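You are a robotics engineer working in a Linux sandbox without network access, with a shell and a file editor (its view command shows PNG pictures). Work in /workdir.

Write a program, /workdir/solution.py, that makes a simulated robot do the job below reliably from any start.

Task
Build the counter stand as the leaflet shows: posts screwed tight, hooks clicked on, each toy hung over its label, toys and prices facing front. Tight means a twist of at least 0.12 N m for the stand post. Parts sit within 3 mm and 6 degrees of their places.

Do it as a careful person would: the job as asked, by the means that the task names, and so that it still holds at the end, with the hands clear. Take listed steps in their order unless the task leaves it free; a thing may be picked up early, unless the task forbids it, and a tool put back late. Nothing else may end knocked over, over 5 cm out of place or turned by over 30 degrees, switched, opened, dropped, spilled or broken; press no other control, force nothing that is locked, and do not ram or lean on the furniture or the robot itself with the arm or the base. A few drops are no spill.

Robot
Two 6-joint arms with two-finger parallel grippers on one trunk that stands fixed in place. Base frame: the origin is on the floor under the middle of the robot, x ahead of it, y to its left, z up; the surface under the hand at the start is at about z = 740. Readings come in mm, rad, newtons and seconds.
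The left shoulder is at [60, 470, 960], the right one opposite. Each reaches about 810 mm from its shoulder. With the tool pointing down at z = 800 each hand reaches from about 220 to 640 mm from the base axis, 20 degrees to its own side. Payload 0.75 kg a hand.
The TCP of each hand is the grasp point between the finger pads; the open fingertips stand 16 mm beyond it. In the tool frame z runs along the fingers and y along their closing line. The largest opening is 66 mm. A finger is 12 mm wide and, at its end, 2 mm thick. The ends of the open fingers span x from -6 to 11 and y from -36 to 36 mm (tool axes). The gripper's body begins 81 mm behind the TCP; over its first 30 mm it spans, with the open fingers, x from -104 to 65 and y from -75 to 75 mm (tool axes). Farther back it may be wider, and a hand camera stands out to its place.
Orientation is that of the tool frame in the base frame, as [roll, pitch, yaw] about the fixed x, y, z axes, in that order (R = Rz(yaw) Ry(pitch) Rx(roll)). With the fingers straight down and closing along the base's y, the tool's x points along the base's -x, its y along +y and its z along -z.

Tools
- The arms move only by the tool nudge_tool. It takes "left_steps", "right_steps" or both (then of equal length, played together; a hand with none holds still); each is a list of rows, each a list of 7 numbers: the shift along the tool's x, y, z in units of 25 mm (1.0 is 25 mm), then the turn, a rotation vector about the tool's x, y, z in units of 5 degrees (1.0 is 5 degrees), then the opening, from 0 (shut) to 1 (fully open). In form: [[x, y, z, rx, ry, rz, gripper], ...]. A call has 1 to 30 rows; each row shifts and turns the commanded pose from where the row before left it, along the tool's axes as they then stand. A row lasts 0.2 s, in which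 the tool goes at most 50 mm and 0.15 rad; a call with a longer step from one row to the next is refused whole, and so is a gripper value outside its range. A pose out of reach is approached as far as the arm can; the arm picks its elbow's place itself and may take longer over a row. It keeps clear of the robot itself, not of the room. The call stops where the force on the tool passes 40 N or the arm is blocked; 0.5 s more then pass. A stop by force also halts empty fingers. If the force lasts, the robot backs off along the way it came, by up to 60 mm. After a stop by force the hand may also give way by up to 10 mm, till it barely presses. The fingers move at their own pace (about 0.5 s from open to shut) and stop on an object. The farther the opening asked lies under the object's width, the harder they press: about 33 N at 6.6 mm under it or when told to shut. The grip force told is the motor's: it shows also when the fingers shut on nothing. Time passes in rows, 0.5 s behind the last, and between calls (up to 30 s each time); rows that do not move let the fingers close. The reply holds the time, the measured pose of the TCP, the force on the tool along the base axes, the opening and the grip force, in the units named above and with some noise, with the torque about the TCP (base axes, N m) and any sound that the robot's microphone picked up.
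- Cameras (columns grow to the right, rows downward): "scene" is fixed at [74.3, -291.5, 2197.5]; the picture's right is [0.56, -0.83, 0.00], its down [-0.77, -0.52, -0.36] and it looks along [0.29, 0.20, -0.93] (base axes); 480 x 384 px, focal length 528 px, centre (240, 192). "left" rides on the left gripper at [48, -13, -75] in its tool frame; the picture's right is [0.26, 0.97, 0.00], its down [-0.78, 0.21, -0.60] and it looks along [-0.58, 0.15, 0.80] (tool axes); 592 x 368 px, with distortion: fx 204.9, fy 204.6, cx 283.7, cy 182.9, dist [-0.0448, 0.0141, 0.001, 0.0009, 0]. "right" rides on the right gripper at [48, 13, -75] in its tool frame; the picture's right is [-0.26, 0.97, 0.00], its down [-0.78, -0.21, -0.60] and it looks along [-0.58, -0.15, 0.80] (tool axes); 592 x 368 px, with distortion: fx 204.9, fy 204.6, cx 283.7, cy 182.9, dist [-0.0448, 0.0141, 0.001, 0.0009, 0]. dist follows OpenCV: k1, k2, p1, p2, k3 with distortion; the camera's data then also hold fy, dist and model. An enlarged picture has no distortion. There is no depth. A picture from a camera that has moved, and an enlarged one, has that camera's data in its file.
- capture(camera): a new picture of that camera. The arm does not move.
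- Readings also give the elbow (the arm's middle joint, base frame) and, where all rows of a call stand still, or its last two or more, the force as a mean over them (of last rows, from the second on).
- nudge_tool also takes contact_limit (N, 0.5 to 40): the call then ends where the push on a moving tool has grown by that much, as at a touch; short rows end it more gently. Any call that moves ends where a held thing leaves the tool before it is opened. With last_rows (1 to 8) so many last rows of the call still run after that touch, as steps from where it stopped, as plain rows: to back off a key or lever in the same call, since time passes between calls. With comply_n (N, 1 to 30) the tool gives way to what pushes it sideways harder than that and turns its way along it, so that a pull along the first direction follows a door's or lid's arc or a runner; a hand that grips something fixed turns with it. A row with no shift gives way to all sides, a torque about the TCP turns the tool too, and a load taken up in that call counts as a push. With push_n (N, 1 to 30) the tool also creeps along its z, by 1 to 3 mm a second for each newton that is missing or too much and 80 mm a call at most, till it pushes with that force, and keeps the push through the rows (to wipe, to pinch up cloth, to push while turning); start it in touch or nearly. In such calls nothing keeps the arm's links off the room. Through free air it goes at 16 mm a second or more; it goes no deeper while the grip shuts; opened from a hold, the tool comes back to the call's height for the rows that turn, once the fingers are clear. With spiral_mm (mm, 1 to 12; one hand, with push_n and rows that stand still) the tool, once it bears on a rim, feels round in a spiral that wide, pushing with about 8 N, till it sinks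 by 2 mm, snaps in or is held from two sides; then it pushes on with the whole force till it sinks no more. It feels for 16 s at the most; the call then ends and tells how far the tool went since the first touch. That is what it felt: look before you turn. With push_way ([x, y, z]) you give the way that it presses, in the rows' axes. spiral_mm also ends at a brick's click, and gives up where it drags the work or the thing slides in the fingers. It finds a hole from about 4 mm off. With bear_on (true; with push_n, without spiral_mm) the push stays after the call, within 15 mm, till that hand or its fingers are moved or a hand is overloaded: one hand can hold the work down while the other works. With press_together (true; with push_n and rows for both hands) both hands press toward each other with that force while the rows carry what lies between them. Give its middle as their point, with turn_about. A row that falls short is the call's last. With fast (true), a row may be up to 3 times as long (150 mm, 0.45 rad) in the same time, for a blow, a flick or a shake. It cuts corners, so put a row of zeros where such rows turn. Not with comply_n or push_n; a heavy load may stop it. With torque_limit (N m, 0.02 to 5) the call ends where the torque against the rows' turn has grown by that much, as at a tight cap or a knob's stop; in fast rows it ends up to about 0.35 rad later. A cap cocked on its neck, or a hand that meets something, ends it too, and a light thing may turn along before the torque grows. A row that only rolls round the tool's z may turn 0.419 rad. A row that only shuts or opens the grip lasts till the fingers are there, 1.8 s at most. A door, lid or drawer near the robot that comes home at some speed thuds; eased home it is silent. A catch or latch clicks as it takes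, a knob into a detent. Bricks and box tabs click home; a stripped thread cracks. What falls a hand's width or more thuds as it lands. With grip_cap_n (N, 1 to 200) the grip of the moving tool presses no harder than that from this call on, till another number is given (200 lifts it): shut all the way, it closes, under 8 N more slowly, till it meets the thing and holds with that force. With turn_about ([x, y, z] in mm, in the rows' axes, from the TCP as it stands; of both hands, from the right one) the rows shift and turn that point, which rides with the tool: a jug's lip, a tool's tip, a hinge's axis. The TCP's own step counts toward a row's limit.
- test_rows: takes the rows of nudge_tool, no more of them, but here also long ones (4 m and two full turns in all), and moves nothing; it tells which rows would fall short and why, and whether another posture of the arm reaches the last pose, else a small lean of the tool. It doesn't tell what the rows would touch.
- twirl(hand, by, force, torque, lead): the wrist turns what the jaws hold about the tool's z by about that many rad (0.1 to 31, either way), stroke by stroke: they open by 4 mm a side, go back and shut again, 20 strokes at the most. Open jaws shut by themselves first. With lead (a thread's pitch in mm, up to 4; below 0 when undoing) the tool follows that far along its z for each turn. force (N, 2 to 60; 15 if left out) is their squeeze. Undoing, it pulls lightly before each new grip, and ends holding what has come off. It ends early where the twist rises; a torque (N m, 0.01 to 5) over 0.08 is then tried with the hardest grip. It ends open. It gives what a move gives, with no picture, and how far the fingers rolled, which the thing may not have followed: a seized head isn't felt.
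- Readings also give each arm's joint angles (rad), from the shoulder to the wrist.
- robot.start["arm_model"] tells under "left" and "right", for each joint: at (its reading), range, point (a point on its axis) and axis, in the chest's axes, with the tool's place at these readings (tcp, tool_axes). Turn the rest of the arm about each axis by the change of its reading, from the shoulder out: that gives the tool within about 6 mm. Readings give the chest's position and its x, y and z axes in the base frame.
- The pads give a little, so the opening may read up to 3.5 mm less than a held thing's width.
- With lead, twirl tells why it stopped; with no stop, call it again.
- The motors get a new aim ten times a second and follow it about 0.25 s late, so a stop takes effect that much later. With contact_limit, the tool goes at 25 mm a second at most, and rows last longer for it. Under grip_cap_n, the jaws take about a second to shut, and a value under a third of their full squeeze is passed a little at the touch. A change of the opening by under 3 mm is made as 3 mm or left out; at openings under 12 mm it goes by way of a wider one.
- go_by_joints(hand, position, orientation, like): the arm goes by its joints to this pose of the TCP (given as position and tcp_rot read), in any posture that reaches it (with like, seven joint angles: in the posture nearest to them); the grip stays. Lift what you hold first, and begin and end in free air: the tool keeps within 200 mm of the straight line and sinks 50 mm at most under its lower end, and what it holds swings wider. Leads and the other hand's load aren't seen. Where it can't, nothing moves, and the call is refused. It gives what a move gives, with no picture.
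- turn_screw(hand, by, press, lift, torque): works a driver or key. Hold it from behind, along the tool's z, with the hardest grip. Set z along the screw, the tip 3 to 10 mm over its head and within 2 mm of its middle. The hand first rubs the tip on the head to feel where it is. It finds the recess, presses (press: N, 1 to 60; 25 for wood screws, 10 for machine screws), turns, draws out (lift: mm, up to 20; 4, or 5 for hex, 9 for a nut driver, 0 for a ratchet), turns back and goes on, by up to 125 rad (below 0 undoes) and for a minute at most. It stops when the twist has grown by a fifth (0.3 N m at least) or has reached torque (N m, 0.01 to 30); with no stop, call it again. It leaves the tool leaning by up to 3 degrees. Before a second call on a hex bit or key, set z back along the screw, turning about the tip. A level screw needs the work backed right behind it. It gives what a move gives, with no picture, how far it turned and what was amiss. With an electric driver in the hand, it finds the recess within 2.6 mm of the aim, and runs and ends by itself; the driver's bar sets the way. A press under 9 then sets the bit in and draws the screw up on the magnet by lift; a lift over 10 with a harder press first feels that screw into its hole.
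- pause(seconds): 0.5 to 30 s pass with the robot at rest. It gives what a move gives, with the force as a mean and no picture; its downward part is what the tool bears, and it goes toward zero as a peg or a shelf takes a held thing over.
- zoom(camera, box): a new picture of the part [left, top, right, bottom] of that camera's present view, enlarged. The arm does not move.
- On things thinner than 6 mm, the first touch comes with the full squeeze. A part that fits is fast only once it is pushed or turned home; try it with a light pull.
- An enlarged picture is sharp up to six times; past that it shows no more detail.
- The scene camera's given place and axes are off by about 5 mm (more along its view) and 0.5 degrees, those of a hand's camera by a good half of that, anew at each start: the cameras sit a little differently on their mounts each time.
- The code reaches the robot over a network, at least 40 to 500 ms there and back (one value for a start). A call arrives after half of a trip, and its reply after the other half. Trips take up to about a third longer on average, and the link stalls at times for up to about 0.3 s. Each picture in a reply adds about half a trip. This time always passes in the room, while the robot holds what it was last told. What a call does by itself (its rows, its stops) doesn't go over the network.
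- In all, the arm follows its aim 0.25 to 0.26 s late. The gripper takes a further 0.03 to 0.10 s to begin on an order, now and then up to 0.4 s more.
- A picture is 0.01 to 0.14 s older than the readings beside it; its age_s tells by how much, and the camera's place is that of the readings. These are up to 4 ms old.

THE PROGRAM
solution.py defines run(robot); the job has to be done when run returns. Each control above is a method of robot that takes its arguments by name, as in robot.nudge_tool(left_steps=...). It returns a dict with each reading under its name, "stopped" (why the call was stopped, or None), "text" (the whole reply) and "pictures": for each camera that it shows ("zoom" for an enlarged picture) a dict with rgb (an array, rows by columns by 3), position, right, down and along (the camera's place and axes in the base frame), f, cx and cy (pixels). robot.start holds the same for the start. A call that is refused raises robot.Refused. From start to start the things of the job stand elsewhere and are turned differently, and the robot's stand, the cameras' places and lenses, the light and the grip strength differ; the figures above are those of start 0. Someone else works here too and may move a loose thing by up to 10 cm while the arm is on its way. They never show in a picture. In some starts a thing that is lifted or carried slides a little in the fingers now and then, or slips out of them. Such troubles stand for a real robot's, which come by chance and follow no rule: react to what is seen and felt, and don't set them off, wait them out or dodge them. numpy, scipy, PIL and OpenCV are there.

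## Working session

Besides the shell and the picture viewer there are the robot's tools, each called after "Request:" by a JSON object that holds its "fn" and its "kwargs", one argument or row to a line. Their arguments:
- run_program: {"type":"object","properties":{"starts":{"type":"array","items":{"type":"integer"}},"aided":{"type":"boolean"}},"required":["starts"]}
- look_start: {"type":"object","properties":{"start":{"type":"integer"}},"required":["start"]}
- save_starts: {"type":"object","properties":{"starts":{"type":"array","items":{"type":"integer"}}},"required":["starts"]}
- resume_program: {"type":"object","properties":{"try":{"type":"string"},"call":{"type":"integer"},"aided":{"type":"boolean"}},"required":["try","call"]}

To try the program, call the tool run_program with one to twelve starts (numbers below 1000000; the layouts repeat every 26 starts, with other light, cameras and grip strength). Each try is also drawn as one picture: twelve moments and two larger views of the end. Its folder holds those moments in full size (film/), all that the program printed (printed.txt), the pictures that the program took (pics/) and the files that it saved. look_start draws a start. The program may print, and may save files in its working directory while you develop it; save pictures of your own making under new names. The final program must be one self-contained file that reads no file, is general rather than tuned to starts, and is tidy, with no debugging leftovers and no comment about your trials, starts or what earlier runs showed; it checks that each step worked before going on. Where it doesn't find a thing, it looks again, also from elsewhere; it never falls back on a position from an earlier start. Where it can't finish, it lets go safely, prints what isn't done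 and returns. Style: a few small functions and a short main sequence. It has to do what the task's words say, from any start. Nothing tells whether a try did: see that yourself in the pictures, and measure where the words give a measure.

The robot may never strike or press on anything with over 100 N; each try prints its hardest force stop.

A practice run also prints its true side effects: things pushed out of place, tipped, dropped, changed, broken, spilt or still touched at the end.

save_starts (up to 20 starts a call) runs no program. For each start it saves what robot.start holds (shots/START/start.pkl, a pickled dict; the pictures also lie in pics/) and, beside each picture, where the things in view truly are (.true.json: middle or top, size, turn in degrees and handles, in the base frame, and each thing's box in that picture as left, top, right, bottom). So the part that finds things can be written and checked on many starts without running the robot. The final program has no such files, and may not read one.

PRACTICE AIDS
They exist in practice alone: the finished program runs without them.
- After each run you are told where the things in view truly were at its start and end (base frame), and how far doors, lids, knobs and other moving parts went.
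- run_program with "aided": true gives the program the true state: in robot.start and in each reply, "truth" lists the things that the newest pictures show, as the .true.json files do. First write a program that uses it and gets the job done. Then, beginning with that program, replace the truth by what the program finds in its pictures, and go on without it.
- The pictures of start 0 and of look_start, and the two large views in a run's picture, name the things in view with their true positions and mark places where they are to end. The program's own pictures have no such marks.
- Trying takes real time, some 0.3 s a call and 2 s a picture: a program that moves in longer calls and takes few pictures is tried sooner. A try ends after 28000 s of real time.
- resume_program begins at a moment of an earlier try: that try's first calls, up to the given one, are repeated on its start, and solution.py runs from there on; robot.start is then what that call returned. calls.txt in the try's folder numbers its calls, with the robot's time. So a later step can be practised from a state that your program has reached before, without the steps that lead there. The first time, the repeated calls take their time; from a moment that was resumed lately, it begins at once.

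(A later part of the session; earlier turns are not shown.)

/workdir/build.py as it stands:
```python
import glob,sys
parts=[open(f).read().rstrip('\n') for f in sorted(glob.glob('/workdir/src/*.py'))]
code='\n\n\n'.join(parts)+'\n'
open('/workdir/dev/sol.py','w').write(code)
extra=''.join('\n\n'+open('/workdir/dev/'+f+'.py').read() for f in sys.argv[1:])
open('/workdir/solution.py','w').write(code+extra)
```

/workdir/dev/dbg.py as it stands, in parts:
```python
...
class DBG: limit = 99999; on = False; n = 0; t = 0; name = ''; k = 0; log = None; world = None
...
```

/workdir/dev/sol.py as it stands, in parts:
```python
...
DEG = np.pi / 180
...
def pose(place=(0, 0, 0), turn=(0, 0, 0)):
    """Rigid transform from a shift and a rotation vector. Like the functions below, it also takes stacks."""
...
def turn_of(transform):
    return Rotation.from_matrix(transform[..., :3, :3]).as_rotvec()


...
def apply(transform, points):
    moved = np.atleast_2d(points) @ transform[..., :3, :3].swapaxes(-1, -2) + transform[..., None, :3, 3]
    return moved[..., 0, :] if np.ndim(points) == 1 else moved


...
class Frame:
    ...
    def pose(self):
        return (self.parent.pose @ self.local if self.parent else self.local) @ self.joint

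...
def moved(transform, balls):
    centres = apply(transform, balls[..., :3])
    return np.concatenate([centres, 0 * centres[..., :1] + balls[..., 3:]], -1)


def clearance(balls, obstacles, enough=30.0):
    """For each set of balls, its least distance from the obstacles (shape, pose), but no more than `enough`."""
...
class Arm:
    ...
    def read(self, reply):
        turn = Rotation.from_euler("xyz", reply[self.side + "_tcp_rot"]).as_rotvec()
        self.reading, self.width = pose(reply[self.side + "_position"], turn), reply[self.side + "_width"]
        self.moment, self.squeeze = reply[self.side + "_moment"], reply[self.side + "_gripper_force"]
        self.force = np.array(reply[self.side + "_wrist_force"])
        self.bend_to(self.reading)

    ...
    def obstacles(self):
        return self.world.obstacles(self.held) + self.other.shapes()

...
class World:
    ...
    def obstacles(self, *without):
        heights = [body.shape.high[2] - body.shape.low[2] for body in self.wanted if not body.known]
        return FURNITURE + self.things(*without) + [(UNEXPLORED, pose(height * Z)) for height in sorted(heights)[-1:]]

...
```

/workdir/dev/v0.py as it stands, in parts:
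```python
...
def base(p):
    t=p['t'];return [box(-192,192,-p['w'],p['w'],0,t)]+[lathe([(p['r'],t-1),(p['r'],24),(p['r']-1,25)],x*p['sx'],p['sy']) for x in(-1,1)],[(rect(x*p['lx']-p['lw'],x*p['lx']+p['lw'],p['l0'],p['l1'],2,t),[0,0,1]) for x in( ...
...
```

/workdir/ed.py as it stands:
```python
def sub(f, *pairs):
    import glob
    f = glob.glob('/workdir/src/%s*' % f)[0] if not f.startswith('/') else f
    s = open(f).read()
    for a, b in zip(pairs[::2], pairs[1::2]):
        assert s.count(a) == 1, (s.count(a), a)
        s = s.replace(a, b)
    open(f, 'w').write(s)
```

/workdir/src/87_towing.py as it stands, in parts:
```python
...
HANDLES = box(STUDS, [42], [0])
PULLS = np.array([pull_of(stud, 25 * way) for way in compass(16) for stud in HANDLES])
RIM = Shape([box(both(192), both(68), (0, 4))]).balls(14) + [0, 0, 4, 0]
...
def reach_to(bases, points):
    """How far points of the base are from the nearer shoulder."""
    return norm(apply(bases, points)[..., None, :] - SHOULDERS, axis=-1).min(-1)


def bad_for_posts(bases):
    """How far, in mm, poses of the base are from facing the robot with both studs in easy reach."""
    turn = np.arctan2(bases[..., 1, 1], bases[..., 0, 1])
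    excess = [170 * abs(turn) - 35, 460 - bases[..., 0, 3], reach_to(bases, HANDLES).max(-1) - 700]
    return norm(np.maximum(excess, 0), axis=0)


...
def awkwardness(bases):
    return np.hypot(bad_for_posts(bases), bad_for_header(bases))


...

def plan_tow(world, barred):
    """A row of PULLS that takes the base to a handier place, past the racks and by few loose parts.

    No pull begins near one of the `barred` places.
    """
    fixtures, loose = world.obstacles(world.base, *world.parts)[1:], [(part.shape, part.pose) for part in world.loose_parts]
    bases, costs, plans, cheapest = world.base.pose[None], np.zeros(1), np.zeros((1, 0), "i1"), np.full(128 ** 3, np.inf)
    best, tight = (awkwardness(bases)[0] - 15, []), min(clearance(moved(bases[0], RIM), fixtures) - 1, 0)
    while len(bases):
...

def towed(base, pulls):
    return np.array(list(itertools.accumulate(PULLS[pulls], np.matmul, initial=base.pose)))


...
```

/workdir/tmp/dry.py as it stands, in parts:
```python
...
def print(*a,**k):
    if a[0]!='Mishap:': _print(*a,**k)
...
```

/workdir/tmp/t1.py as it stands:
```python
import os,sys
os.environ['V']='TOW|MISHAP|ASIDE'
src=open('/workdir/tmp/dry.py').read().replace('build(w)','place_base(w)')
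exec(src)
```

```bash
cd /workdir && python -c "import numpy;print(numpy.__version__)" && cat > tmp/e.py <<'E'
from ed import sub
s=open('src/87_towing.py').read()
a=s.index('def plan_tow('); b=s.index('def towed')
s=s[:a]+'''def pull_costs(before, after, plans, barred):
    """The cost of each plan's last pull: more after a change of stud, and far more out of reach or at a barred place."""
    reach = reach_to(np.array([before, after]), HANDLES).max(0)
    for place in barred:
        reach[norm(apply(before, HANDLES) - place, axis=2) < 40] = np.inf
    reach = reach[np.arange(len(plans)), plans[:, -1] % 2]
    return 5 * (np.diff(plans[:, -2:]).sum(1) % 2) + np.interp(reach, (690, 750, 751), (1, 5, 999))


def plan_tow(world, barred):
    """A row of PULLS that takes the base to a handier place, past the racks and through few loose parts."""
    fixtures, cheapest = world.obstacles(world.base, *world.parts)[1:], np.full(128 ** 3, np.inf)
    bases, costs, plans, met = world.base.pose[None], np.zeros(1), np.zeros((1, 0), "i1"), np.zeros(1, int)
    best, tight = (awkwardness(bases)[0] - 15, []), min(clearance(moved(bases[0], RIM), fixtures) - 1, 0)
    while True:
        old, pull = np.divmod(np.arange(len(bases) * len(PULLS)), len(PULLS))
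        before, bases, plans = bases[old], bases[old] @ PULLS[pull], np.c_[plans[old], pull.astype("i1")]
        costs = costs[old] + pull_costs(before, bases, plans, barred)
        cells = np.c_[bases[:, :2, 3] / 11, np.arctan2(bases[:, 0, 0], bases[:, 1, 0]) / 0.06].round().astype(int)
        cells, order = cells % 128 @ 128 ** np.arange(3), np.argsort(costs)
        kept = order[np.unique(cells[order], return_index=True)[1]]
        kept = kept[costs[kept] < np.minimum(cheapest[cells[kept]] - 10, best[0])]
        kept = kept[np.argsort(costs[kept] + awkwardness(bases[kept]) / 5)[:1000]]
        if not len(kept):
            return best[1]
        cheapest[cells[kept]], bases, plans, met = costs[kept], bases[kept], plans[kept], met[old[kept]]
        gaps = clearance(rims := moved(bases, RIM), fixtures)
        costs = costs[kept] + 10 * np.exp(-gaps.clip(0) / 5) + 999 * (gaps < tight)
        for k, part in enumerate(world.loose_parts):
            newly_met = (clearance(rims, [(part.shape, part.pose)], 6.0) < 5) & (~met >> k)
            costs, met = costs + (5 + part.shape.radius / 40) * newly_met, met | newly_met << k
        totals = costs + awkwardness(bases) + 10 * np.exp(-gaps.clip(0) / 15)
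        best = min(best, (totals.min(), plans[totals.argmin()].tolist()))


'''+s[b:]
open('src/87_towing.py','w').write(s)
sub('87','''    excess = [170 * abs(turn) - 35, 460 - bases[..., 0, 3], reach_to(bases, HANDLES).max(-1) - 700]
''','''    x, y = bases[..., 0, 3], bases[..., 1, 3]
    excess = [170 * abs(turn) - 35, 460 - x, abs(y) - 190, reach_to(bases, HANDLES).max(-1) - 700]
''')
E
PYTHONPATH=. python tmp/e.py; python build.py dbg x e1 && (timeout 250 python tmp/t1.py 12 0 > tmp/d1.txt & timeout 250 python tmp/t1.py 17 19 > tmp/d2.txt; wait; cat tmp/d1.txt tmp/d2.txt | grep -v 'TOW ' | cut -c1-150)
```

```text
2.3.5
    0 ASIDE toy card [534.72 273.99 753.11]
    15 ASIDE toy card [428.02 334.35 752.03]
    41 TOWED 6 148 [490.83 166.64] -35 [488.03 167.98] -35
    53 TOWED 6 137 [447.09 115.18] -59 [453.03 111.24] -58
    65 TOWED 6 138 [519.66  96.19] -81 [519.45  81.35] -82
12 [541.  59.] -18 -> [519.  81.] -82 66 calls 40s  A:toy  A:toy TTT NOT DONE ['post', 'post', 'bar', 'hook', 'hook', 'hook', 'hook', 'toy card', 'toy
    0 ASIDE bar [443.04  27.78 767.06]
    15 ASIDE hook [ 553.54 -111.32  748.46]
    42 TOWED 2 75 [600.55  91.37] -93 [594.68  65.08] -94
    55 TOWED 1 46 [583.07  78.38] -98 [577.93 101.74] -99
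    67 TOWED 3 67 [544.47  81.61] -110 [547.88  77.36] -109
    80 TOWED 6 133 [467.43  -1.09] -101 [462.88 -13.32] -101
0 [602. 137.] -90 -> [463. -13.] -101 81 calls 32s  A:bar A:hookTTTT NOT DONE ['post', 'post', 'bar', 'hook', 'hook', 'hook', 'hook', 'toy card', 'toy
    0 ASIDE header [314.14  64.94 770.9 ]
    15 ASIDE bar [429.88 116.76 766.81]
    23 MISHAP there is no room to put the bar down [np.float64(3.5), 65.9]
    25 ASIDE bar [  30.   253.5 1124.5]
    31 ASIDE price holder [361.11  40.65 754.03]
    45 ASIDE hook [598.91 -82.38 750.2 ]
    45 MISHAP no hand gets at the hook [25.0, 65.9]
    47 ASIDE hook [598.91 -82.38 750.2 ]
    47 MISHAP no hand gets at the hook [25.0, 65.9]
    58 TOWED 7 156 [461.65 116.85] 117 [461.96 115.49] 117
    59 ASIDE hook [598.91 -82.38 750.2 ]
    86 TOWED 4 99 [413.62  95.99] 133 [413.56  95.5 ] 134
    98 TOWED 7 164 [434.9  188.97] 159 [436.73 189.24] 159
    110 TOWED 7 162 [453.14 115.01] -173 [467.84 117.77] -172
    123 TOWED 7 165 [429.72  10.42] -148 [424.71  10.58] -149
    135 TOWED 7 168 [490.93 -32.03] -120 [494.75 -25.27] -120
    148 TOWED 5 110 [466.66  25.59] -102 [473.51  34.87] -103
17 [539. 126.] 90 -> [474.  35.] -103 149 calls 80s  A:head A:bar A:bar A:pric A:hook A:hookT A:hookTTTTTT NOT DONE ['post', 'post', 'bar', 'hook', 'h
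    0 ASIDE header [254.72  40.78 771.09]
    15 ASIDE bar [390.26 -27.59 767.79]
    30 ASIDE price holder [315.66 -31.04 754.74]
    56 TOWED 4 92 [572.32 -11.64] 72 [568.55 -35.22] 73
    68 TOWED 7 172 [500.19  17.59] 45 [500.63  17.05] 45
    80 TOWED 7 179 [438.68  83.52] 17 [426.41  84.89] 17
    93 TOWED 4 91 [417.45 132.38] 1 [411.04 130.91] 2
    105 TOWED 7 164 [383.28  59.71] -25 [380.58  55.49] -27
    118 TOWED 6 143 [389.52 -18.88] -50 [397.77 -24.45] -50
    131 TOWED 7 164 [470.05  12.94] -78 [470.62   4.11] -78
19 [528.   8.] 87 -> [471.   4.] -78 132 calls 41s  A:head A:bar A:pricTTTTTTT NOT DONE ['post', 'post', 'bar', 'hook', 'hook', 'hook', 'hook', 'toy c
```

```bash
cd /workdir && cat > dev/e3.py <<'E'
_run=run
def assemble(world,k): raise Enough
def run(robot):
    DBG.limit=800
    try: _run(robot)
    except Enough: print('ENOUGH',DBG.world.base.pose[:2,3],turn_of(DBG.world.base.pose)[2]/DEG)
E
python build.py dbg x e3
```

```text
(no output)
```

Request:
{"fn": "run_program", "kwargs": {
  "starts": [38,43,45,48,52],
  "aided": true
}}

```text
start 38: the program ran to its end; ended at 772 s after 345 calls; force stops 0; side effects: none; picture: runs/041_start38/film.png
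truly, at the start (base frame, mm): stand base middle [541.0, 55.0, 752.0], turned -19.0 degrees; hook bar middle [288.0, 44.0, 765.0], turned 95.0 degrees; yellow toy card middle [536.0, 269.0, 751.0], turned -9.0 degrees; blue toy card middle [431.0, 329.0, 751.0], turned 119.0 degrees; green toy card middle [242.0, 515.0, 754.0], turned -169.0 degrees; pink toy card middle [329.0, 441.0, 751.0], turned -85.0 degrees; price ticket holder middle [446.0, -157.0, 753.0], turned -70.0 degrees; price ticket holder middle [367.0, -119.0, 753.0], turned -35.0 degrees; price ticket holder middle [328.0, -224.0, 753.0], turned 105.0 degrees; price ticket holder middle [243.0, -215.0, 753.0], turned 82.0 degrees; header sign middle [218.0, 100.0, 770.0], turned -90.0 degrees; stand post middle [480.0, 447.0, 864.0], turned -82.0 degrees; stand post middle [491.0, 371.0, 864.0], turned -82.0 degrees; display hook middle [473.0, -230.0, 782.0], turned -88.0 degrees; display hook middle [475.0, -276.0, 782.0], turned -88.0 degrees; display hook middle [477.0, -322.0, 782.0], turned -88.0 degrees
truly, at the end (base frame, mm): stand base middle [506.0, 90.0, 752.0], turned -78.0 degrees; hook bar middle [288.0, 44.0, 765.0], turned 95.0 degrees; yellow toy card middle [695.0, 501.0, 751.0], turned -51.0 degrees; blue toy card middle [478.0, 594.0, 751.0], turned 174.0 degrees; green toy card middle [242.0, 515.0, 754.0], turned -169.0 degrees; pink toy card middle [329.0, 441.0, 751.0], turned -85.0 degrees; price ticket holder middle [446.0, -157.0, 753.0], turned -70.0 degrees; price ticket holder middle [367.0, -119.0, 753.0], turned -35.0 degrees; price ticket holder middle [328.0, -224.0, 753.0], turned 105.0 degrees; price ticket holder middle [243.0, -215.0, 753.0], turned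 82.0 degrees; header sign middle [218.0, 100.0, 770.0], turned -90.0 degrees; stand post middle [480.0, 447.0, 864.0], turned -82.0 degrees; stand post middle [491.0, 371.0, 864.0], turned -82.0 degrees; display hook middle [473.0, -230.0, 782.0], turned -88.0 degrees; display hook middle [475.0, -276.0, 782.0], turned -88.0 degrees; display hook middle [477.0, -322.0, 782.0], turned -88.0 degrees
Mishap: the toy card is not where it was
ENOUGH [509.86  89.75] -78.0553756130247

start 43: the program ran to its end; ended at 1011 s after 406 calls; force stops 0; side effects: none; picture: runs/041_start43/film.png
truly, at the start (base frame, mm): stand base middle [533.0, 124.0, 752.0], turned 89.0 degrees; hook bar middle [424.0, 114.0, 765.0], turned -91.0 degrees; yellow toy card middle [432.0, 638.0, 751.0], turned 143.0 degrees; blue toy card middle [329.0, 337.0, 756.0], turned 39.0 degrees; green toy card middle [753.0, 276.0, 751.0], turned -95.0 degrees; pink toy card middle [496.0, 500.0, 751.0], turned -13.0 degrees; price ticket holder middle [408.0, -401.0, 753.0], turned -116.0 degrees; price ticket holder middle [384.0, -74.0, 753.0], turned 88.0 degrees; price ticket holder middle [354.0, 40.0, 753.0], turned -77.0 degrees; price ticket holder middle [552.0, -383.0, 753.0], turned -88.0 degrees; header sign middle [308.0, 64.0, 770.0], turned -88.0 degrees; stand post middle [585.0, 463.0, 864.0], turned -90.0 degrees; stand post middle [585.0, 387.0, 864.0], turned -90.0 degrees; display hook middle [593.0, -85.0, 750.0], turned -168.0 degrees; display hook middle [597.0, -214.0, 782.0], turned -75.0 degrees; display hook middle [609.0, -259.0, 782.0], turned -75.0 degrees
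truly, at the end (base frame, mm): stand base middle [515.0, 86.0, 752.0], turned -80.0 degrees; hook bar middle [327.0, 539.0, 765.0], turned -93.0 degrees; yellow toy card middle [432.0, 638.0, 751.0], turned 143.0 degrees; blue toy card middle [401.0, -159.0, 751.0], turned 143.0 degrees; green toy card middle [753.0, 276.0, 751.0], turned -95.0 degrees; pink toy card middle [496.0, 500.0, 751.0], turned -13.0 degrees; price ticket holder middle [408.0, -401.0, 753.0], turned -116.0 degrees; price ticket holder middle [384.0, -74.0, 753.0], turned 88.0 degrees; price ticket holder middle [536.0, 601.0, 753.0], turned -32.0 degrees; price ticket holder middle [552.0, -383.0, 753.0], turned -88.0 degrees; header sign middle [623.0, 569.0, 770.0], turned 125.0 degrees; stand post middle [585.0, 463.0, 864.0], turned -90.0 degrees; stand post middle [585.0, 387.0, 864.0], turned -90.0 degrees; display hook middle [599.0, -108.0, 750.0], turned -156.0 degrees; display hook middle [597.0, -214.0, 782.0], turned -75.0 degrees; display hook middle [609.0, -259.0, 782.0], turned -75.0 degrees
Mishap: there is no room to put the bar down
Mishap: there is no room to put the bar down
Mishap: there is no room to put the bar down
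Mishap: no hand gets at the hook
Mishap: no hand gets at the hook
Mishap: no hand gets at the hook
Mishap: no hand gets at the hook
Mishap: no hand gets at the hook
Mishap: no hand gets at the hook
ENOUGH [521.69  86.73] -79.56072236214159

start 45: the program ran to its end; ended at 1000 s after 393 calls; force stops 0; side effects: none; picture: runs/041_start45/film.png
truly, at the start (base frame, mm): stand base middle [531.0, 7.0, 752.0], turned 87.0 degrees; hook bar middle [394.0, -28.0, 765.0], turned 89.0 degrees; yellow toy card middle [465.0, 281.0, 751.0], turned -106.0 degrees; blue toy card middle [481.0, 499.0, 751.0], turned -47.0 degrees; green toy card middle [259.0, 384.0, 754.0], turned -76.0 degrees; pink toy card middle [278.0, 470.0, 754.0], turned -160.0 degrees; price ticket holder middle [320.0, -31.0, 753.0], turned -109.0 degrees; price ticket holder middle [385.0, -298.0, 753.0], turned -46.0 degrees; price ticket holder middle [316.0, -424.0, 753.0], turned -3.0 degrees; price ticket holder middle [314.0, -182.0, 753.0], turned 132.0 degrees; header sign middle [260.0, 41.0, 770.0], turned -88.0 degrees; stand post middle [609.0, 359.0, 864.0], turned -107.0 degrees; stand post middle [587.0, 286.0, 864.0], turned -107.0 degrees; display hook middle [573.0, -234.0, 766.0], turned 103.0 degrees; display hook middle [525.0, -305.0, 782.0], turned -96.0 degrees; display hook middle [520.0, -351.0, 782.0], turned -96.0 degrees
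truly, at the end (base frame, mm): stand base middle [511.0, 27.0, 752.0], turned -76.0 degrees; hook bar middle [454.0, -424.0, 765.0], turned -93.0 degrees; yellow toy card middle [359.0, 558.0, 751.0], turned -96.0 degrees; blue toy card middle [481.0, 499.0, 751.0], turned -47.0 degrees; green toy card middle [259.0, 384.0, 754.0], turned -76.0 degrees; pink toy card middle [278.0, 470.0, 754.0], turned -160.0 degrees; price ticket holder middle [374.0, -517.0, 753.0], turned -68.0 degrees; price ticket holder middle [385.0, -298.0, 753.0], turned -46.0 degrees; price ticket holder middle [316.0, -424.0, 753.0], turned -3.0 degrees; price ticket holder middle [314.0, -182.0, 753.0], turned 132.0 degrees; header sign middle [617.0, 489.0, 770.0], turned -139.0 degrees; stand post middle [609.0, 359.0, 864.0], turned -107.0 degrees; stand post middle [587.0, 286.0, 864.0], turned -107.0 degrees; display hook middle [573.0, -234.0, 766.0], turned 103.0 degrees; display hook middle [525.0, -305.0, 782.0], turned -96.0 degrees; display hook middle [520.0, -351.0, 782.0], turned -96.0 degrees
ENOUGH [515.57  29.83] -75.56493934969632

start 48: the program ran to its end; ended at 956 s after 382 calls; force stops 0; side effects: none; picture: runs/041_start48/film.png
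truly, at the start (base frame, mm): stand base middle [676.0, 176.0, 752.0], turned 175.0 degrees; hook bar middle [436.0, 47.0, 765.0], turned -86.0 degrees; yellow toy card middle [446.0, 579.0, 751.0], turned -69.0 degrees; blue toy card middle [393.0, 43.0, 752.0], turned 56.0 degrees; green toy card middle [486.0, 432.0, 770.0], turned -95.0 degrees; pink toy card middle [535.0, 439.0, 751.0], turned 175.0 degrees; price ticket holder middle [582.0, -442.0, 753.0], turned -176.0 degrees; price ticket holder middle [367.0, -66.0, 753.0], turned 74.0 degrees; price ticket holder middle [413.0, -236.0, 753.0], turned 118.0 degrees; price ticket holder middle [570.0, -125.0, 753.0], turned 128.0 degrees; header sign middle [298.0, 166.0, 770.0], turned -93.0 degrees; stand post middle [623.0, 428.0, 864.0], turned -75.0 degrees; stand post middle [642.0, 354.0, 864.0], turned -75.0 degrees; display hook middle [567.0, -196.0, 782.0], turned -110.0 degrees; display hook middle [551.0, -239.0, 782.0], turned -110.0 degrees; display hook middle [535.0, -282.0, 782.0], turned -110.0 degrees
truly, at the end (base frame, mm): stand base middle [476.0, 35.0, 752.0], turned -106.0 degrees; hook bar middle [662.0, 482.0, 765.0], turned -42.0 degrees; yellow toy card middle [446.0, 579.0, 751.0], turned -69.0 degrees; blue toy card middle [657.0, 636.0, 751.0], turned 121.0 degrees; green toy card middle [486.0, 432.0, 770.0], turned -95.0 degrees; pink toy card middle [535.0, 439.0, 751.0], turned 175.0 degrees; price ticket holder middle [582.0, -442.0, 753.0], turned -176.0 degrees; price ticket holder middle [459.0, -508.0, 753.0], turned 109.0 degrees; price ticket holder middle [413.0, -236.0, 753.0], turned 118.0 degrees; price ticket holder middle [570.0, -125.0, 753.0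], turned 128.0 degrees; header sign middle [669.0, 527.0, 770.0], turned 140.0 degrees; stand post middle [623.0, 428.0, 864.0], turned -75.0 degrees; stand post middle [642.0, 354.0, 864.0], turned -75.0 degrees; display hook middle [567.0, -196.0, 782.0], turned -110.0 degrees; display hook middle [551.0, -239.0, 782.0], turned -110.0 degrees; display hook middle [535.0, -282.0, 782.0], turned -110.0 degrees
ENOUGH [474.32  35.67] -105.53015797406952

start 52: the program ran to its end; ended at 625 s after 244 calls; force stops 0; side effects: none; picture: runs/041_start52/film.png
truly, at the start (base frame, mm): stand base middle [593.0, 144.0, 752.0], turned -90.0 degrees; hook bar middle [435.0, 34.0, 765.0], turned -102.0 degrees; yellow toy card middle [371.0, 299.0, 755.0], turned 34.0 degrees; blue toy card middle [445.0, 556.0, 751.0], turned -176.0 degrees; green toy card middle [764.0, 490.0, 751.0], turned 148.0 degrees; pink toy card middle [390.0, 428.0, 757.0], turned 88.0 degrees; price ticket holder middle [372.0, -354.0, 753.0], turned 169.0 degrees; price ticket holder middle [331.0, -237.0, 753.0], turned -173.0 degrees; price ticket holder middle [416.0, -282.0, 753.0], turned 46.0 degrees; price ticket holder middle [381.0, -197.0, 753.0], turned 174.0 degrees; header sign middle [292.0, 53.0, 770.0], turned -91.0 degrees; stand post middle [585.0, 463.0, 864.0], turned -90.0 degrees; stand post middle [585.0, 387.0, 864.0], turned -90.0 degrees; display hook middle [547.0, -106.0, 750.0], turned -152.0 degrees; display hook middle [573.0, -206.0, 782.0], turned -88.0 degrees; display hook middle [575.0, -252.0, 782.0], turned -88.0 degrees
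truly, at the end (base frame, mm): stand base middle [596.0, 136.0, 752.0], turned -91.0 degrees; hook bar middle [658.0, 660.0, 765.0], turned -5.0 degrees; yellow toy card middle [371.0, 299.0, 755.0], turned 34.0 degrees; blue toy card middle [445.0, 556.0, 751.0], turned -176.0 degrees; green toy card middle [764.0, 490.0, 751.0], turned 148.0 degrees; pink toy card middle [390.0, 428.0, 757.0], turned 88.0 degrees; price ticket holder middle [372.0, -354.0, 753.0], turned 169.0 degrees; price ticket holder middle [331.0, -237.0, 753.0], turned -173.0 degrees; price ticket holder middle [416.0, -282.0, 753.0], turned 46.0 degrees; price ticket holder middle [381.0, -197.0, 753.0], turned 174.0 degrees; header sign middle [292.0, 53.0, 770.0], turned -91.0 degrees; stand post middle [585.0, 463.0, 864.0], turned -90.0 degrees; stand post middle [585.0, 387.0, 864.0], turned -90.0 degrees; display hook middle [448.0, -467.0, 750.0], turned -78.0 degrees; display hook middle [573.0, -206.0, 782.0], turned -88.0 degrees; display hook middle [575.0, -252.0, 782.0], turned -88.0 degrees
Mishap: the base does not come along
Mishap: the base does not come along
ENOUGH [602.64 133.59] -91.24567212121879
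```

```bash
cd /workdir; for s in 38 43 45 48; do echo == $s; ./lg 041_start$s 'TOW|ASIDE|MISHAP|DOWN' 130; done; ./lg 041_start52 . 170 195 240
```

```text
== 38
193 ASIDE toy card [432.28 331.42 753.81]
200 MISHAP the toy card is not where it was [23.8, 65.9]
202 ASIDE toy card [432.16 331.46 753.82]
233 DOWN toy card 169 -10.1 45 [495 590 774.] [0.41 0.9 0.13]
239 ASIDE toy card [539.1 271.03 752.95]
250 DOWN toy card 59 -9.8 45 [715 495 774.] [-0.38 0.91 0.14]
260 TOW [10, 12, 10, 8, 14, 8, 12] 17 -7.5 [545.11 55.25] -19
272 TOWED 7 153 [503.81 170.52] -39 [503.04 167.82] -38
273 TOW [21, 25, 25, 27, 25, 27, 4] 11 -3.8 [505.03 167.88] -38
286 TOWED 6 112 [439.39 129.28] -61 [446.34 141.23] -55
287 TOW [2, 4, 2, 8, 6, 4, 12] 10 -7.5 [444.17 136.46] -53
298 TOWED 7 139 [523.54 109.16] -76 [518.55 101.01] -74
299 TOW [27, 23] 2 -0.0 [527.52 100.26] -72
314 TOWED 2 38 [503.96 100.26] -80 [511.43 90.93] -79
== 43
149 ASIDE header [313.61 63.77 770.06]
162 DOWN header 34 -11.2 37 [626 572 741.] [0 0 1.]
169 ASIDE bar [429.64 114.63 765.94]
176 MISHAP there is no room to put the bar down [3.5, 65.9]
179 ASIDE bar [28.59 254.97 1122.23]
179 MISHAP there is no room to put the bar down [3.5, 65.9]
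180 DOWN bar 23 -4.3 19 [405 62 741.] [0 0 1.]
188 ASIDE toy card [333.8 336.67 756.74]
201 DOWN toy card 4 3.6 11 [421 -165 776.] [0.51 0.84 0.16]
208 ASIDE price holder [361.61 39.8 753.21]
217 DOWN price holder 300 -10.9 34 [538 602 741.] [0 0 1.]
223 TOW [4, 6, 8, 10, 8, 4, 8] 42 -1.7 [539.76 124.27] 90
235 TOWED 2 14 [523.6 147.17] 82 [532.85 132.96] 87
236 ASIDE bar [403.47 61.33 765.53]
246 MISHAP there is no room to put the bar down [3.5, 21.4]
248 ASIDE bar [51.15 254.46 1121.28]
248 DOWN bar 1 -0.2 6 [332 539 741.] [0 0 1.]
254 TOW [4, 8, 10, 6, 8, 25, 25] 42 -4.7 [534.27 130.87] 88
268 TOWED 5 100 [478.91 146.51] 68 [483.93 142.39] 71
269 TOW [8, 8, 6, 8, 8, 8, 6] 39 -7.1 [482.57 143.33] 72
284 TOWED 7 162 [411.41 185.4] 43 [417.15 187.51] 44
285 TOW [25, 25, 27, 27, 25, 25, 25] 32 -7.0 [410.89 196.36] 47
299 TOWED 7 157 [454.11 125.19] 18 [463.35 137.81] 21
300 TOW [6, 10, 8, 8, 8, 8, 8] 26 -7.5 [468.08 131.93] 22
313 TOWED 7 162 [436.02 215.24] -6 [438.23 212.7] -5
314 ASIDE hook [598.4 -84.43 748.13]
314 MISHAP no hand gets at the hook [21.1, 21.4]
316 ASIDE hook [598.38 -84.43 748.13]
316 MISHAP no hand gets at the hook [21.1, 21.4]
317 TOW [25, 29, 25, 29, 23, 23, 27] 19 -6.4 [441.2 220.62] -3
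330 TOWED 7 128 [426.36 149.08] -30 [433.66 158.19] -25
331 TOW [23, 25, 25, 29, 25, 27, 8] 14 -4.9 [434.61 152.35] -25
344 TOWED 6 127 [393.27 93.57] -48 [396.69 100.02] -45
345 TOW [0, 8, 8, 8, 6, 8, 8] 9 -7.5 [397.27 98.54] -45
356 TOWED 7 141 [470.28 124.31] -71 [466.25 115.33] -69
357 ASIDE hook [598.46 -84.38 748.13]
357 MISHAP no hand gets at the hook [21.4, 21.4]
359 ASIDE hook [598.48 -84.37 748.13]
359 MISHAP no hand gets at the hook [21.4, 21.4]
360 TOW [2, 4, 8, 6] 4 -4.4 [474.69 116.33] -67
372 TOWED 4 88 [518.97 86.96] -81 [517.07 88.3] -81
404 ASIDE hook [598.86 -83.94 748.1]
404 MISHAP no hand gets at the hook [65.9, 65.9]
405 ASIDE hook [598.88 -83.93 748.1]
405 MISHAP no hand gets at the hook [65.9, 65.9]
== 45
157 ASIDE header [263.22 41.5 769.78]
167 DOWN header 174 -13.5 43 [614 494 741.] [0 0 1.]
174 ASIDE bar [397.51 -24.95 767.21]
184 DOWN bar 51 -7.4 25 [459 -421 741.] [0 0 1.]
191 ASIDE price holder [324.67 -28.01 754.33]
199 DOWN price holder 500 -14.4 45 [379 -514 741.] [0 0 1.]
205 ASIDE toy card [466.7 284.87 752.49]
215 DOWN toy card 175 -6.0 44 [360 587 776.] [0.71 0.69 0.13]
244 TOW [8, 8, 8, 8, 6, 6, 6] 41 -7.3 [535.6 9.81] 87
256 TOWED 7 158 [463.24 39.11] 58 [464.24 35.99] 60
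257 TOW [6, 8, 6, 6, 8, 8, 8] 35 -6.9 [458.57 36.46] 62
269 TOWED 7 155 [401.6 99.5] 33 [417.18 99.6] 36
270 TOW [21, 27, 27, 25, 27, 27, 8] 30 -5.6 [412.08 105.37] 39
287 TOWED 6 128 [448.6 45.78] 16 [456.05 55.61] 18
288 TOW [23, 23, 23, 23, 23, 23, 23] 25 -5.0 [456.35 50.9] 19
304 TOWED 7 140 [384.52 -48.63] -5 [406.06 -33.41] -1
305 TOW [6, 6, 4, 10, 8, 8, 12] 20 -7.1 [406.93 -38.62] 0
318 TOWED 7 157 [418.55 45.21] -26 [417.14 41.86] -25
319 TOW [25, 25, 27, 29, 27, 6, 8] 14 -2.6 [420.71 46.73] -23
333 TOWED 5 111 [409.01 -12.43] -43 [401.2 -5.2] -41
334 TOW [6, 8, 8, 6, 4, 8, 8] 10 -7.5 [397.93 -8.41] -40
348 TOWED 7 155 [471.29 24.74] -68 [467.63 17.19] -67
349 TOW [10, 6, 6, 10] 4 -4.3 [476.83 18.91] -64
361 TOWED 4 76 [517.83 44.15] -79 [511.12 31.23] -77
== 48
153 ASIDE header [295.04 167.9 771.28]
161 DOWN header 95 -11.0 36 [666 529 741.] [0 0 1.]
168 ASIDE price holder [365.42 -65.22 753.84]
180 DOWN price holder 500 -14.6 45 [457 -513 741.] [0 0 1.]
186 ASIDE toy card [389.8 44.57 753.76]
199 DOWN toy card 66 -3.7 27 [682 633 770.] [0.31 0.92 -0.24]
229 ASIDE bar [433.86 48.29 767.18]
240 DOWN bar 1 1.8 9 [661 485 741.] [0 0 1.]
246 TOW [3, 7, 5, 1, 5, 3, 3] 28 -7.3 [674.87 177.01] 175
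261 TOWED 7 149 [529.07 115.9] -177 [542.47 123.8] -177
262 TOW [7, 5, 5, 5, 5, 7, 7] 22 -6.8 [543.63 123.2] -177
276 TOWED 7 146 [450.53 19.28] -158 [475.36 36.64] -158
277 TOW [7, 5, 3, 26, 26, 22, 22] 16 -3.5 [480.97 31.94] -160
290 TOWED 3 71 [443.57 -19.67] -154 [442.57 -18.02] -154
291 TOW [5, 9, 24, 26, 20, 24, 22] 15 -2.5 [443.7 -20.27] -155
305 TOWED 2 45 [435.06 -51.35] -148 [434.3 -49.59] -148
306 TOW [5, 24, 24, 20, 22, 22, 24] 14 -1.5 [434.89 -52.15] -149
318 TOWED 1 24 [424.42 -71.79] -147 [423.64 -69.31] -147
319 TOW [28, 22, 22, 20, 22, 20, 18] 13 -4.4 [424.07 -71.55] -147
337 TOWED 7 147 [414.68 13.95] -123 [395 -2.26] -124
338 TOW [11, 13, 13, 13, 9, 13] 6 -6.3 [394.2 -3.3] -124
351 TOWED 6 139 [465.58 35.42] -102 [463.94 35.39] -102
196 move l 6 2.4s tcp [616.3 296.3 802.9] miss [-0.2 -0.4 -5] dq [-1 11.2 -4.1 2 -1.6 0.2] F [3.8 -1.9 -1.5] w 21.3
196 TOWED 1 4 [596.31 116.68] -91 [600.38 139.52] -90
197 fit s_base ok 0.96 sur 0.3 inno [0.5 1 0.1 0 0.1 -0.2] at [601.4 139 752.5]
197 MISHAP the base does not come along [21.3, 16.5]
198 move l 2 6.6s tcp [41.9 248.4 1119.7] miss [1.9 -1.8 -0.6] dq [4.3 6 -2.6 5.7 -1.3 2.5] F [1 -0.3 0.5] w 21.3
199 fit s_base ok 0.97 sur 0.0 inno [0 0.1 0 0 0 0] at [601.4 139 752.5]
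199 TOW [0, 27, 29, 27, 27, 29, 30] 10 -0.6 [601.42 138.97] -90
201 move l 2 6.4s tcp [617 294.9 806.3] miss [-0.8 -0.6 0] dq [-1.8 -1.7 3.6 2 -1 -5] F [0.5 -0.5 -0.3] w 25.3
202 fit l_base ok 0.94 sur 0.4 inno [-0.6 -0.4 0.5 -0.1 -0.1 0] at [601.1 139.5 752.5]
203 move l 4 2.7s tcp [627.5 303.9 782.6] miss [-1.7 1.2 -0.3] dq [0.4 -5.6 12.7 4.7 -5.1 -4.4] F [-4.5 1.5 -0.1] w 25.3
204 move l 2 1.8s tcp [629.3 302 782.7] miss [0.1 -0.6 -0.2] dq [-0.5 2.4 -5.3 -4.7 4.3 4] F [-0.2 0.2 -1.4] w 25.3
205 fit l_base ok 0.94 sur 0.5 inno [-0.1 -0.1 0.4 -0.2 -0.1 0] at [601.2 139.5 752.5]
206 move l 3 2.5s tcp [636.8 307.2 768.8] miss [-0.3 0 1.5] dq [-1.5 -2 -1 1.9 6.8 -3.8] F [-4.2 2.9 1.7] w 25.3
208 move l 3 3.0s tcp [640.5 301.7 768.9] miss [6.2 46.1 -12.3] dq [72.1 13.9 10.4 -1.8 15.5 8] F [-2.8 10.6 -5.7] w 7.3
209 move l 2 2.0s tcp [640.6 301.8 768.8] miss [0.1 0.1 1.5] dq [-0.4 -2.6 0.2 1.7 2.6 -4.2] F [-3.9 0.5 3] w 7.3
211 move l 6 2.4s tcp [620 290.6 800.9] miss [-1 -1 -7.1] dq [0.4 13.7 -4.8 -10.6 -3 12] F [4.7 -2 -1.8] w 21.3
211 TOWED 1 7 [598.05 114.75] -91 [602.37 134.66] -91
212 fit s_base ok 0.96 sur 0.2 inno [1 0.7 0.1 0 0.1 0] at [603.1 133.7 752.5]
212 MISHAP the base does not come along [21.3, 16.5]
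213 move l 2 6.5s tcp [40.1 248 1121.7] miss [0.1 -2.1 1.5] dq [1.2 4.2 -8.4 0.3 -1.1 4.1] F [-0.7 1 -0.3] w 21.3
214 fit s_base ok 0.98 sur 0.0 inno [0.1 0 -0.1 0 0 0] at [603.1 133.6 752.5]
215 move l 2 5.7s tcp [489.4 130.8 876] miss [-2 1.1 -1.6] dq [0.4 -1.5 3.9 -12.1 2 6.9] F [-2.6 2.9 -0.4] w 21.3
217 fit l_base ok 0.96 sur 1.0 inno [-0.5 0.8 0.7 0 0.1 0.1] at [603.1 133.6 752.5]
218 move l 2 5.4s tcp [514.5 248.9 867.4] miss [-1.1 1.3 -3.4] dq [0.4 3.2 3.7 6 -3.4 -9.7] F [1.7 -0.2 -0.3] w 66.0
219 fit l_base ok 0.88 sur 1.0 inno [0.4 0 0.8 0 0.1 -0.1] at [603.2 133.6 752.5]
221 move l 3 9.9s tcp [458.5 112.1 835.6] miss [-0.7 -1.5 1.7] dq [-1.7 -4.5 1.9 2.9 -4.1 0.7] F [0.5 -0.7 0.9] w 66.0
222 fit l_base ok 0.95 sur 1.5 inno [-0.8 -0.8 -0.4 0.2 0 0] at [603.2 133.6 752.5]
223 move l 2 5.5s tcp [578.5 129.5 917.8] miss [-0.6 1 3.3] dq [0.4 0.2 -12.2 0.7 17.7 -2.2] F [-6.2 5.8 -1.8] w 66.0
224 fit l_base ok 0.92 sur 1.0 inno [0 -0.7 0.2 0.1 0.2 0] at [603.1 133.6 752.5]
226 move l 2 9.1s tcp [483.6 181.6 837.9] miss [-3.7 3.1 -5.5] dq [-0.9 -0.3 10.7 0.5 -14.1 -8.4] F [1.9 -0.3 -1.4] w 66.0
227 fit l_base ok 0.83 sur 0.2 inno [-0.1 0 0 0.1 0.1 -0.1] at [603.1 133.6 752.5]
228 fit l_fingertips ok 0.89 sur 0.5 inno [0 -0.1 -0.3 0 0.2 -0.1] at [480.3 185.8 840.6]
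230 move l 2 9.5s tcp [39.2 249.3 1120.8] miss [-0.8 -0.7 0.8] dq [-0.8 3.4 -5.1 -2.6 2.3 0.6] F [-1 1.2 0.1] w 66.0
231 move r 2 6.2s tcp [488 86.1 906.8] miss [-0.2 0.2 1.9] dq [0.4 -7.2 10.7 -4 -10 8.9] F [-1.7 -2.6 -0.6] w 16.5
233 fit r_base ok 0.94 sur 1.2 inno [-0.1 -0.9 0.3 -0.3 0 0] at [603 133.6 752.5]
234 move r 2 4.3s tcp [557.7 -17.3 832.9] miss [0.5 0.1 -1.8] dq [-0.5 5.8 -6 -0.3 2.4 -0.7] F [0.7 0.8 -0.3] w 66.0
235 fit r_base ok 0.90 sur 2.1 inno [-0.2 -1.4 -0.7 -0.2 0 0.1] at [602.7 133.5 752.5]
236 move r 2 5.8s tcp [476.4 106.7 853] miss [-0.7 1.4 3.8] dq [1.6 -5 -1.2 1.9 0 1.1] F [-0.1 -0.5 -0.7] w 66.0
237 fit r_base ok 0.95 sur 0.7 inno [-0.1 0.1 0.9 0.1 -0.1 0] at [602.7 133.6 752.5]
238 move r 2 4.1s tcp [533.2 36.7 923.9] miss [-0.2 -0.6 -1.1] dq [-0.2 1.9 -1.7 -0.6 4.6 -4.7] F [-0.2 -0.8 -0.3] w 66.0
239 fit r_base ok 0.97 sur 1.5 inno [0 0 -1.1 -0.1 0.1 0] at [602.7 133.5 752.5]
240 move r 2 6.9s tcp [488.2 61.7 829.9] miss [-0.4 -0.8 -3.1] dq [0.1 4 0.2 2.8 2.3 -0.6] F [-0.5 0.5 -0.6] w 66.0
```

```bash
cd /workdir && for s in 38 43 45 48 52; do echo == $s; ./lg 041_start$s 'TOW|w [678]\.[0-9]$' 150 | grep -A2 'TOW ' | grep -v '^--' | sed -E 's/ dq \[[^]]*\]//; s/move ([lr]) [0-9]+ [0-9.]+s/\1/' | paste - - - | sed -E 's/\t[0-9]+ [lr] tcp \[\S+ \S+ (\S+)\][^\t]*$/ z0 \1/' | cut -c1-200; done
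```

```text
== 38
260 TOW [10, 12, 10, 8, 14, 8, 12] 17 -7.5 [545.11 55.25] -19	269 l tcp [396.2 305.4 773] miss [0.9 -7 -3.6] F [6.4 -5.4 -0.5] w 7.4 z0 773
273 TOW [21, 25, 25, 27, 25, 27, 4] 11 -3.8 [505.03 167.88] -38	283 l tcp [577.2 27.2 771.5] miss [12.6 25.1 -15.4] F [-7.2 9.8 -4.6] w 7.0 z0 771.3
287 TOW [2, 4, 2, 8, 6, 4, 12] 10 -7.5 [444.17 136.46] -53	295 l tcp [510.4 274.7 771.9] miss [-12.8 -21.5 -7] F [-4.2 -5.7 -9.7] w 7.4 z0 771.8
299 TOW [27, 23] 2 -0.0 [527.52 100.26] -72	311 r tcp [581.7 -71.2 771.1] miss [25.1 -35.2 -15] F [10.4 -1 -6] w 7.4 z0 771.1
== 43
223 TOW [4, 6, 8, 10, 8, 4, 8] 42 -1.7 [539.76 124.27] 90	232 r tcp [482.7 -38.1 772] miss [31.4 -36.5 -13.7] F [3.9 -9 -4] w 7.4 z0 771.8
254 TOW [4, 8, 10, 6, 8, 25, 25] 42 -4.7 [534.27 130.87] 88	265 r tcp [389 -6.9 773.6] miss [10.3 -12.2 -8.8] F [5.5 1.8 -6.7] w 7.4 z0 773.6
269 TOW [8, 8, 6, 8, 8, 8, 6] 39 -7.1 [482.57 143.33] 72	281 l tcp [267 103.6 770.7] miss [-2.5 -1.5 -6.2] F [-0.5 -4.9 0.2] w 7.4 z0 770.7
285 TOW [25, 25, 27, 27, 25, 25, 25] 32 -7.0 [410.89 196.36] 47	296 l tcp [604 235.9 772.7] miss [8.7 31.2 -7.7] F [-0.4 6.6 -9.1] w 7.0 z0 771.3
300 TOW [6, 10, 8, 8, 8, 8, 8] 26 -7.5 [468.08 131.93] 22	310 l tcp [276.8 269.9 771.9] miss [1.6 -2.5 -4] F [4.1 -5.4 -1.9] w 7.0 z0 771.8
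317 TOW [25, 29, 25, 29, 23, 23, 27] 19 -6.4 [441.2 220.62] -3	327 l tcp [599.3 123.3 769.7] miss [1.7 20.2 -14.1] F [-5.5 7.6 -3] w 7.4 z0 769.5
331 TOW [23, 25, 25, 29, 25, 27, 8] 14 -4.9 [434.61 152.35] -25	341 l tcp [546 8.8 772.6] miss [0.9 16.2 -15.5] F [-4.9 5.9 -6.8] w 7.4 z0 772
345 TOW [0, 8, 8, 8, 6, 8, 8] 9 -7.5 [397.27 98.54] -45	353 l tcp [444.2 285.1 771.1] miss [-10.7 -8.3 -6.6] F [-4 -2.1 -6.8] w 7.4 z0 771
360 TOW [2, 4, 8, 6] 4 -4.4 [474.69 116.33] -67	369 l tcp [526.7 263.7 771.3] miss [-5.7 13.7 -10.8] F [-6.6 6.2 -6.9] w 7.4 z0 771.1
== 45
244 TOW [8, 8, 8, 8, 6, 6, 6] 41 -7.3 [535.6 9.81] 87	253 r tcp [336.9 -87.6 772.2] miss [5.3 -15.2 -7.3] F [-0.9 -7.9 -3.2] w 7.4 z0 772.1
257 TOW [6, 8, 6, 6, 8, 8, 8] 35 -6.9 [458.57 36.46] 62	266 r tcp [252.4 32.2 774.6] miss [18.6 -11.3 -7] F [5.3 -0.1 -2.9] w 7.4 z0 774.5
270 TOW [21, 27, 27, 25, 27, 27, 8] 30 -5.6 [412.08 105.37] 39	284 l tcp [598.9 148.6 770.3] miss [-5.9 7 -11.8] F [-6.7 3.8 0.1] w 7.4 z0 770.2
288 TOW [23, 23, 23, 23, 23, 23, 23] 25 -5.0 [456.35 50.9] 19	301 l tcp [569.1 5.7 768.6] miss [34.6 44.6 -10.1] F [2.5 10.4 2] w 7.2 z0 768
305 TOW [6, 6, 4, 10, 8, 8, 12] 20 -7.1 [406.93 -38.62] 0	315 l tcp [278.3 152.8 774.2] miss [5 -2.1 -4] F [5.5 -5.3 -10.4] w 7.4 z0 774
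319 TOW [25, 25, 27, 29, 27, 6, 8] 14 -2.6 [420.71 46.73] -23	330 r tcp [553.2 -89.2 770.8] miss [-18.8 21.1 -12] F [-1.1 9.2 -6.7] w 7.2 z0 770.8
334 TOW [6, 8, 8, 6, 4, 8, 8] 10 -7.5 [397.93 -8.41] -40	345 l tcp [435.8 188.4 773.7] miss [-11.2 -6.9 -6.1] F [-4.5 -0.4 -9] w 7.4 z0 773.6
349 TOW [10, 6, 6, 10] 4 -4.3 [476.83 18.91] -64	358 l tcp [507.7 206.5 771.5] miss [-17.5 -23 -6.4] F [-4.8 -4.2 -6.8] w 7.4 z0 771.6
== 48
246 TOW [3, 7, 5, 1, 5, 3, 3] 28 -7.3 [674.87 177.01] 175	258 l tcp [366.1 73.8 771.3] miss [24.1 17.9 -6.7] F [11.2 0.1 -6.6] w 7.1 z0 771.1
262 TOW [7, 5, 5, 5, 5, 7, 7] 22 -6.8 [543.63 123.2] -177	273 l tcp [331.4 -65.4 773.1] miss [43.7 26.8 -9.6] F [3.9 9.9 -5.3] w 7.1 z0 773
277 TOW [7, 5, 3, 26, 26, 22, 22] 16 -3.5 [480.97 31.94] -160	287 r tcp [307.5 -135 772.4] miss [6.7 -0.6 -4.6] F [6 4.9 -8.7] w 7.1 z0 772.3
291 TOW [5, 9, 24, 26, 20, 24, 22] 15 -2.5 [443.7 -20.27] -155	302 r tcp [311.6 -172.4 770.1] miss [-1.6 -1.3 -8.2] F [3.4 4.9 -12.2] w 7.1 z0 770.1
306 TOW [5, 24, 24, 20, 22, 22, 24] 14 -1.5 [434.89 -52.15] -149	315 r tcp [301.8 -198.3 772.8] miss [2.1 4.2 -4.8] F [3.7 4.8 -9.8] w 7.1 z0 772.7
319 TOW [28, 22, 22, 20, 22, 20, 18] 13 -4.4 [424.07 -71.55] -147	334 l tcp [520.3 117.6 770.9] miss [-40.2 -40.3 -13.9] F [-5.1 -9 -5.8] w 7.1 z0 771.2
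338 TOW [11, 13, 13, 13, 9, 13] 6 -6.3 [394.2 -3.3] -124	348 r tcp [469.1 -141.4 771.7] miss [-5.2 -13.5 -12.6] F [-4.9 -8.3 -5.7] w 7.3 z0 771.8
== 52
182 TOW [0, 27, 29, 27, 27, 29, 30] 10 -0.7 [599.4 140.94] -90	193 l tcp [635.6 307.3 768.8] miss [4.8 49.1 -12.3] F [-6.9 11.7 -2.8] w 7.3 z0 768.7
199 TOW [0, 27, 29, 27, 27, 29, 30] 10 -0.6 [601.42 138.97] -90	208 l tcp [640.5 301.7 768.9] miss [6.2 46.1 -12.3] F [-2.8 10.6 -5.7] w 7.3 z0 768.8
```

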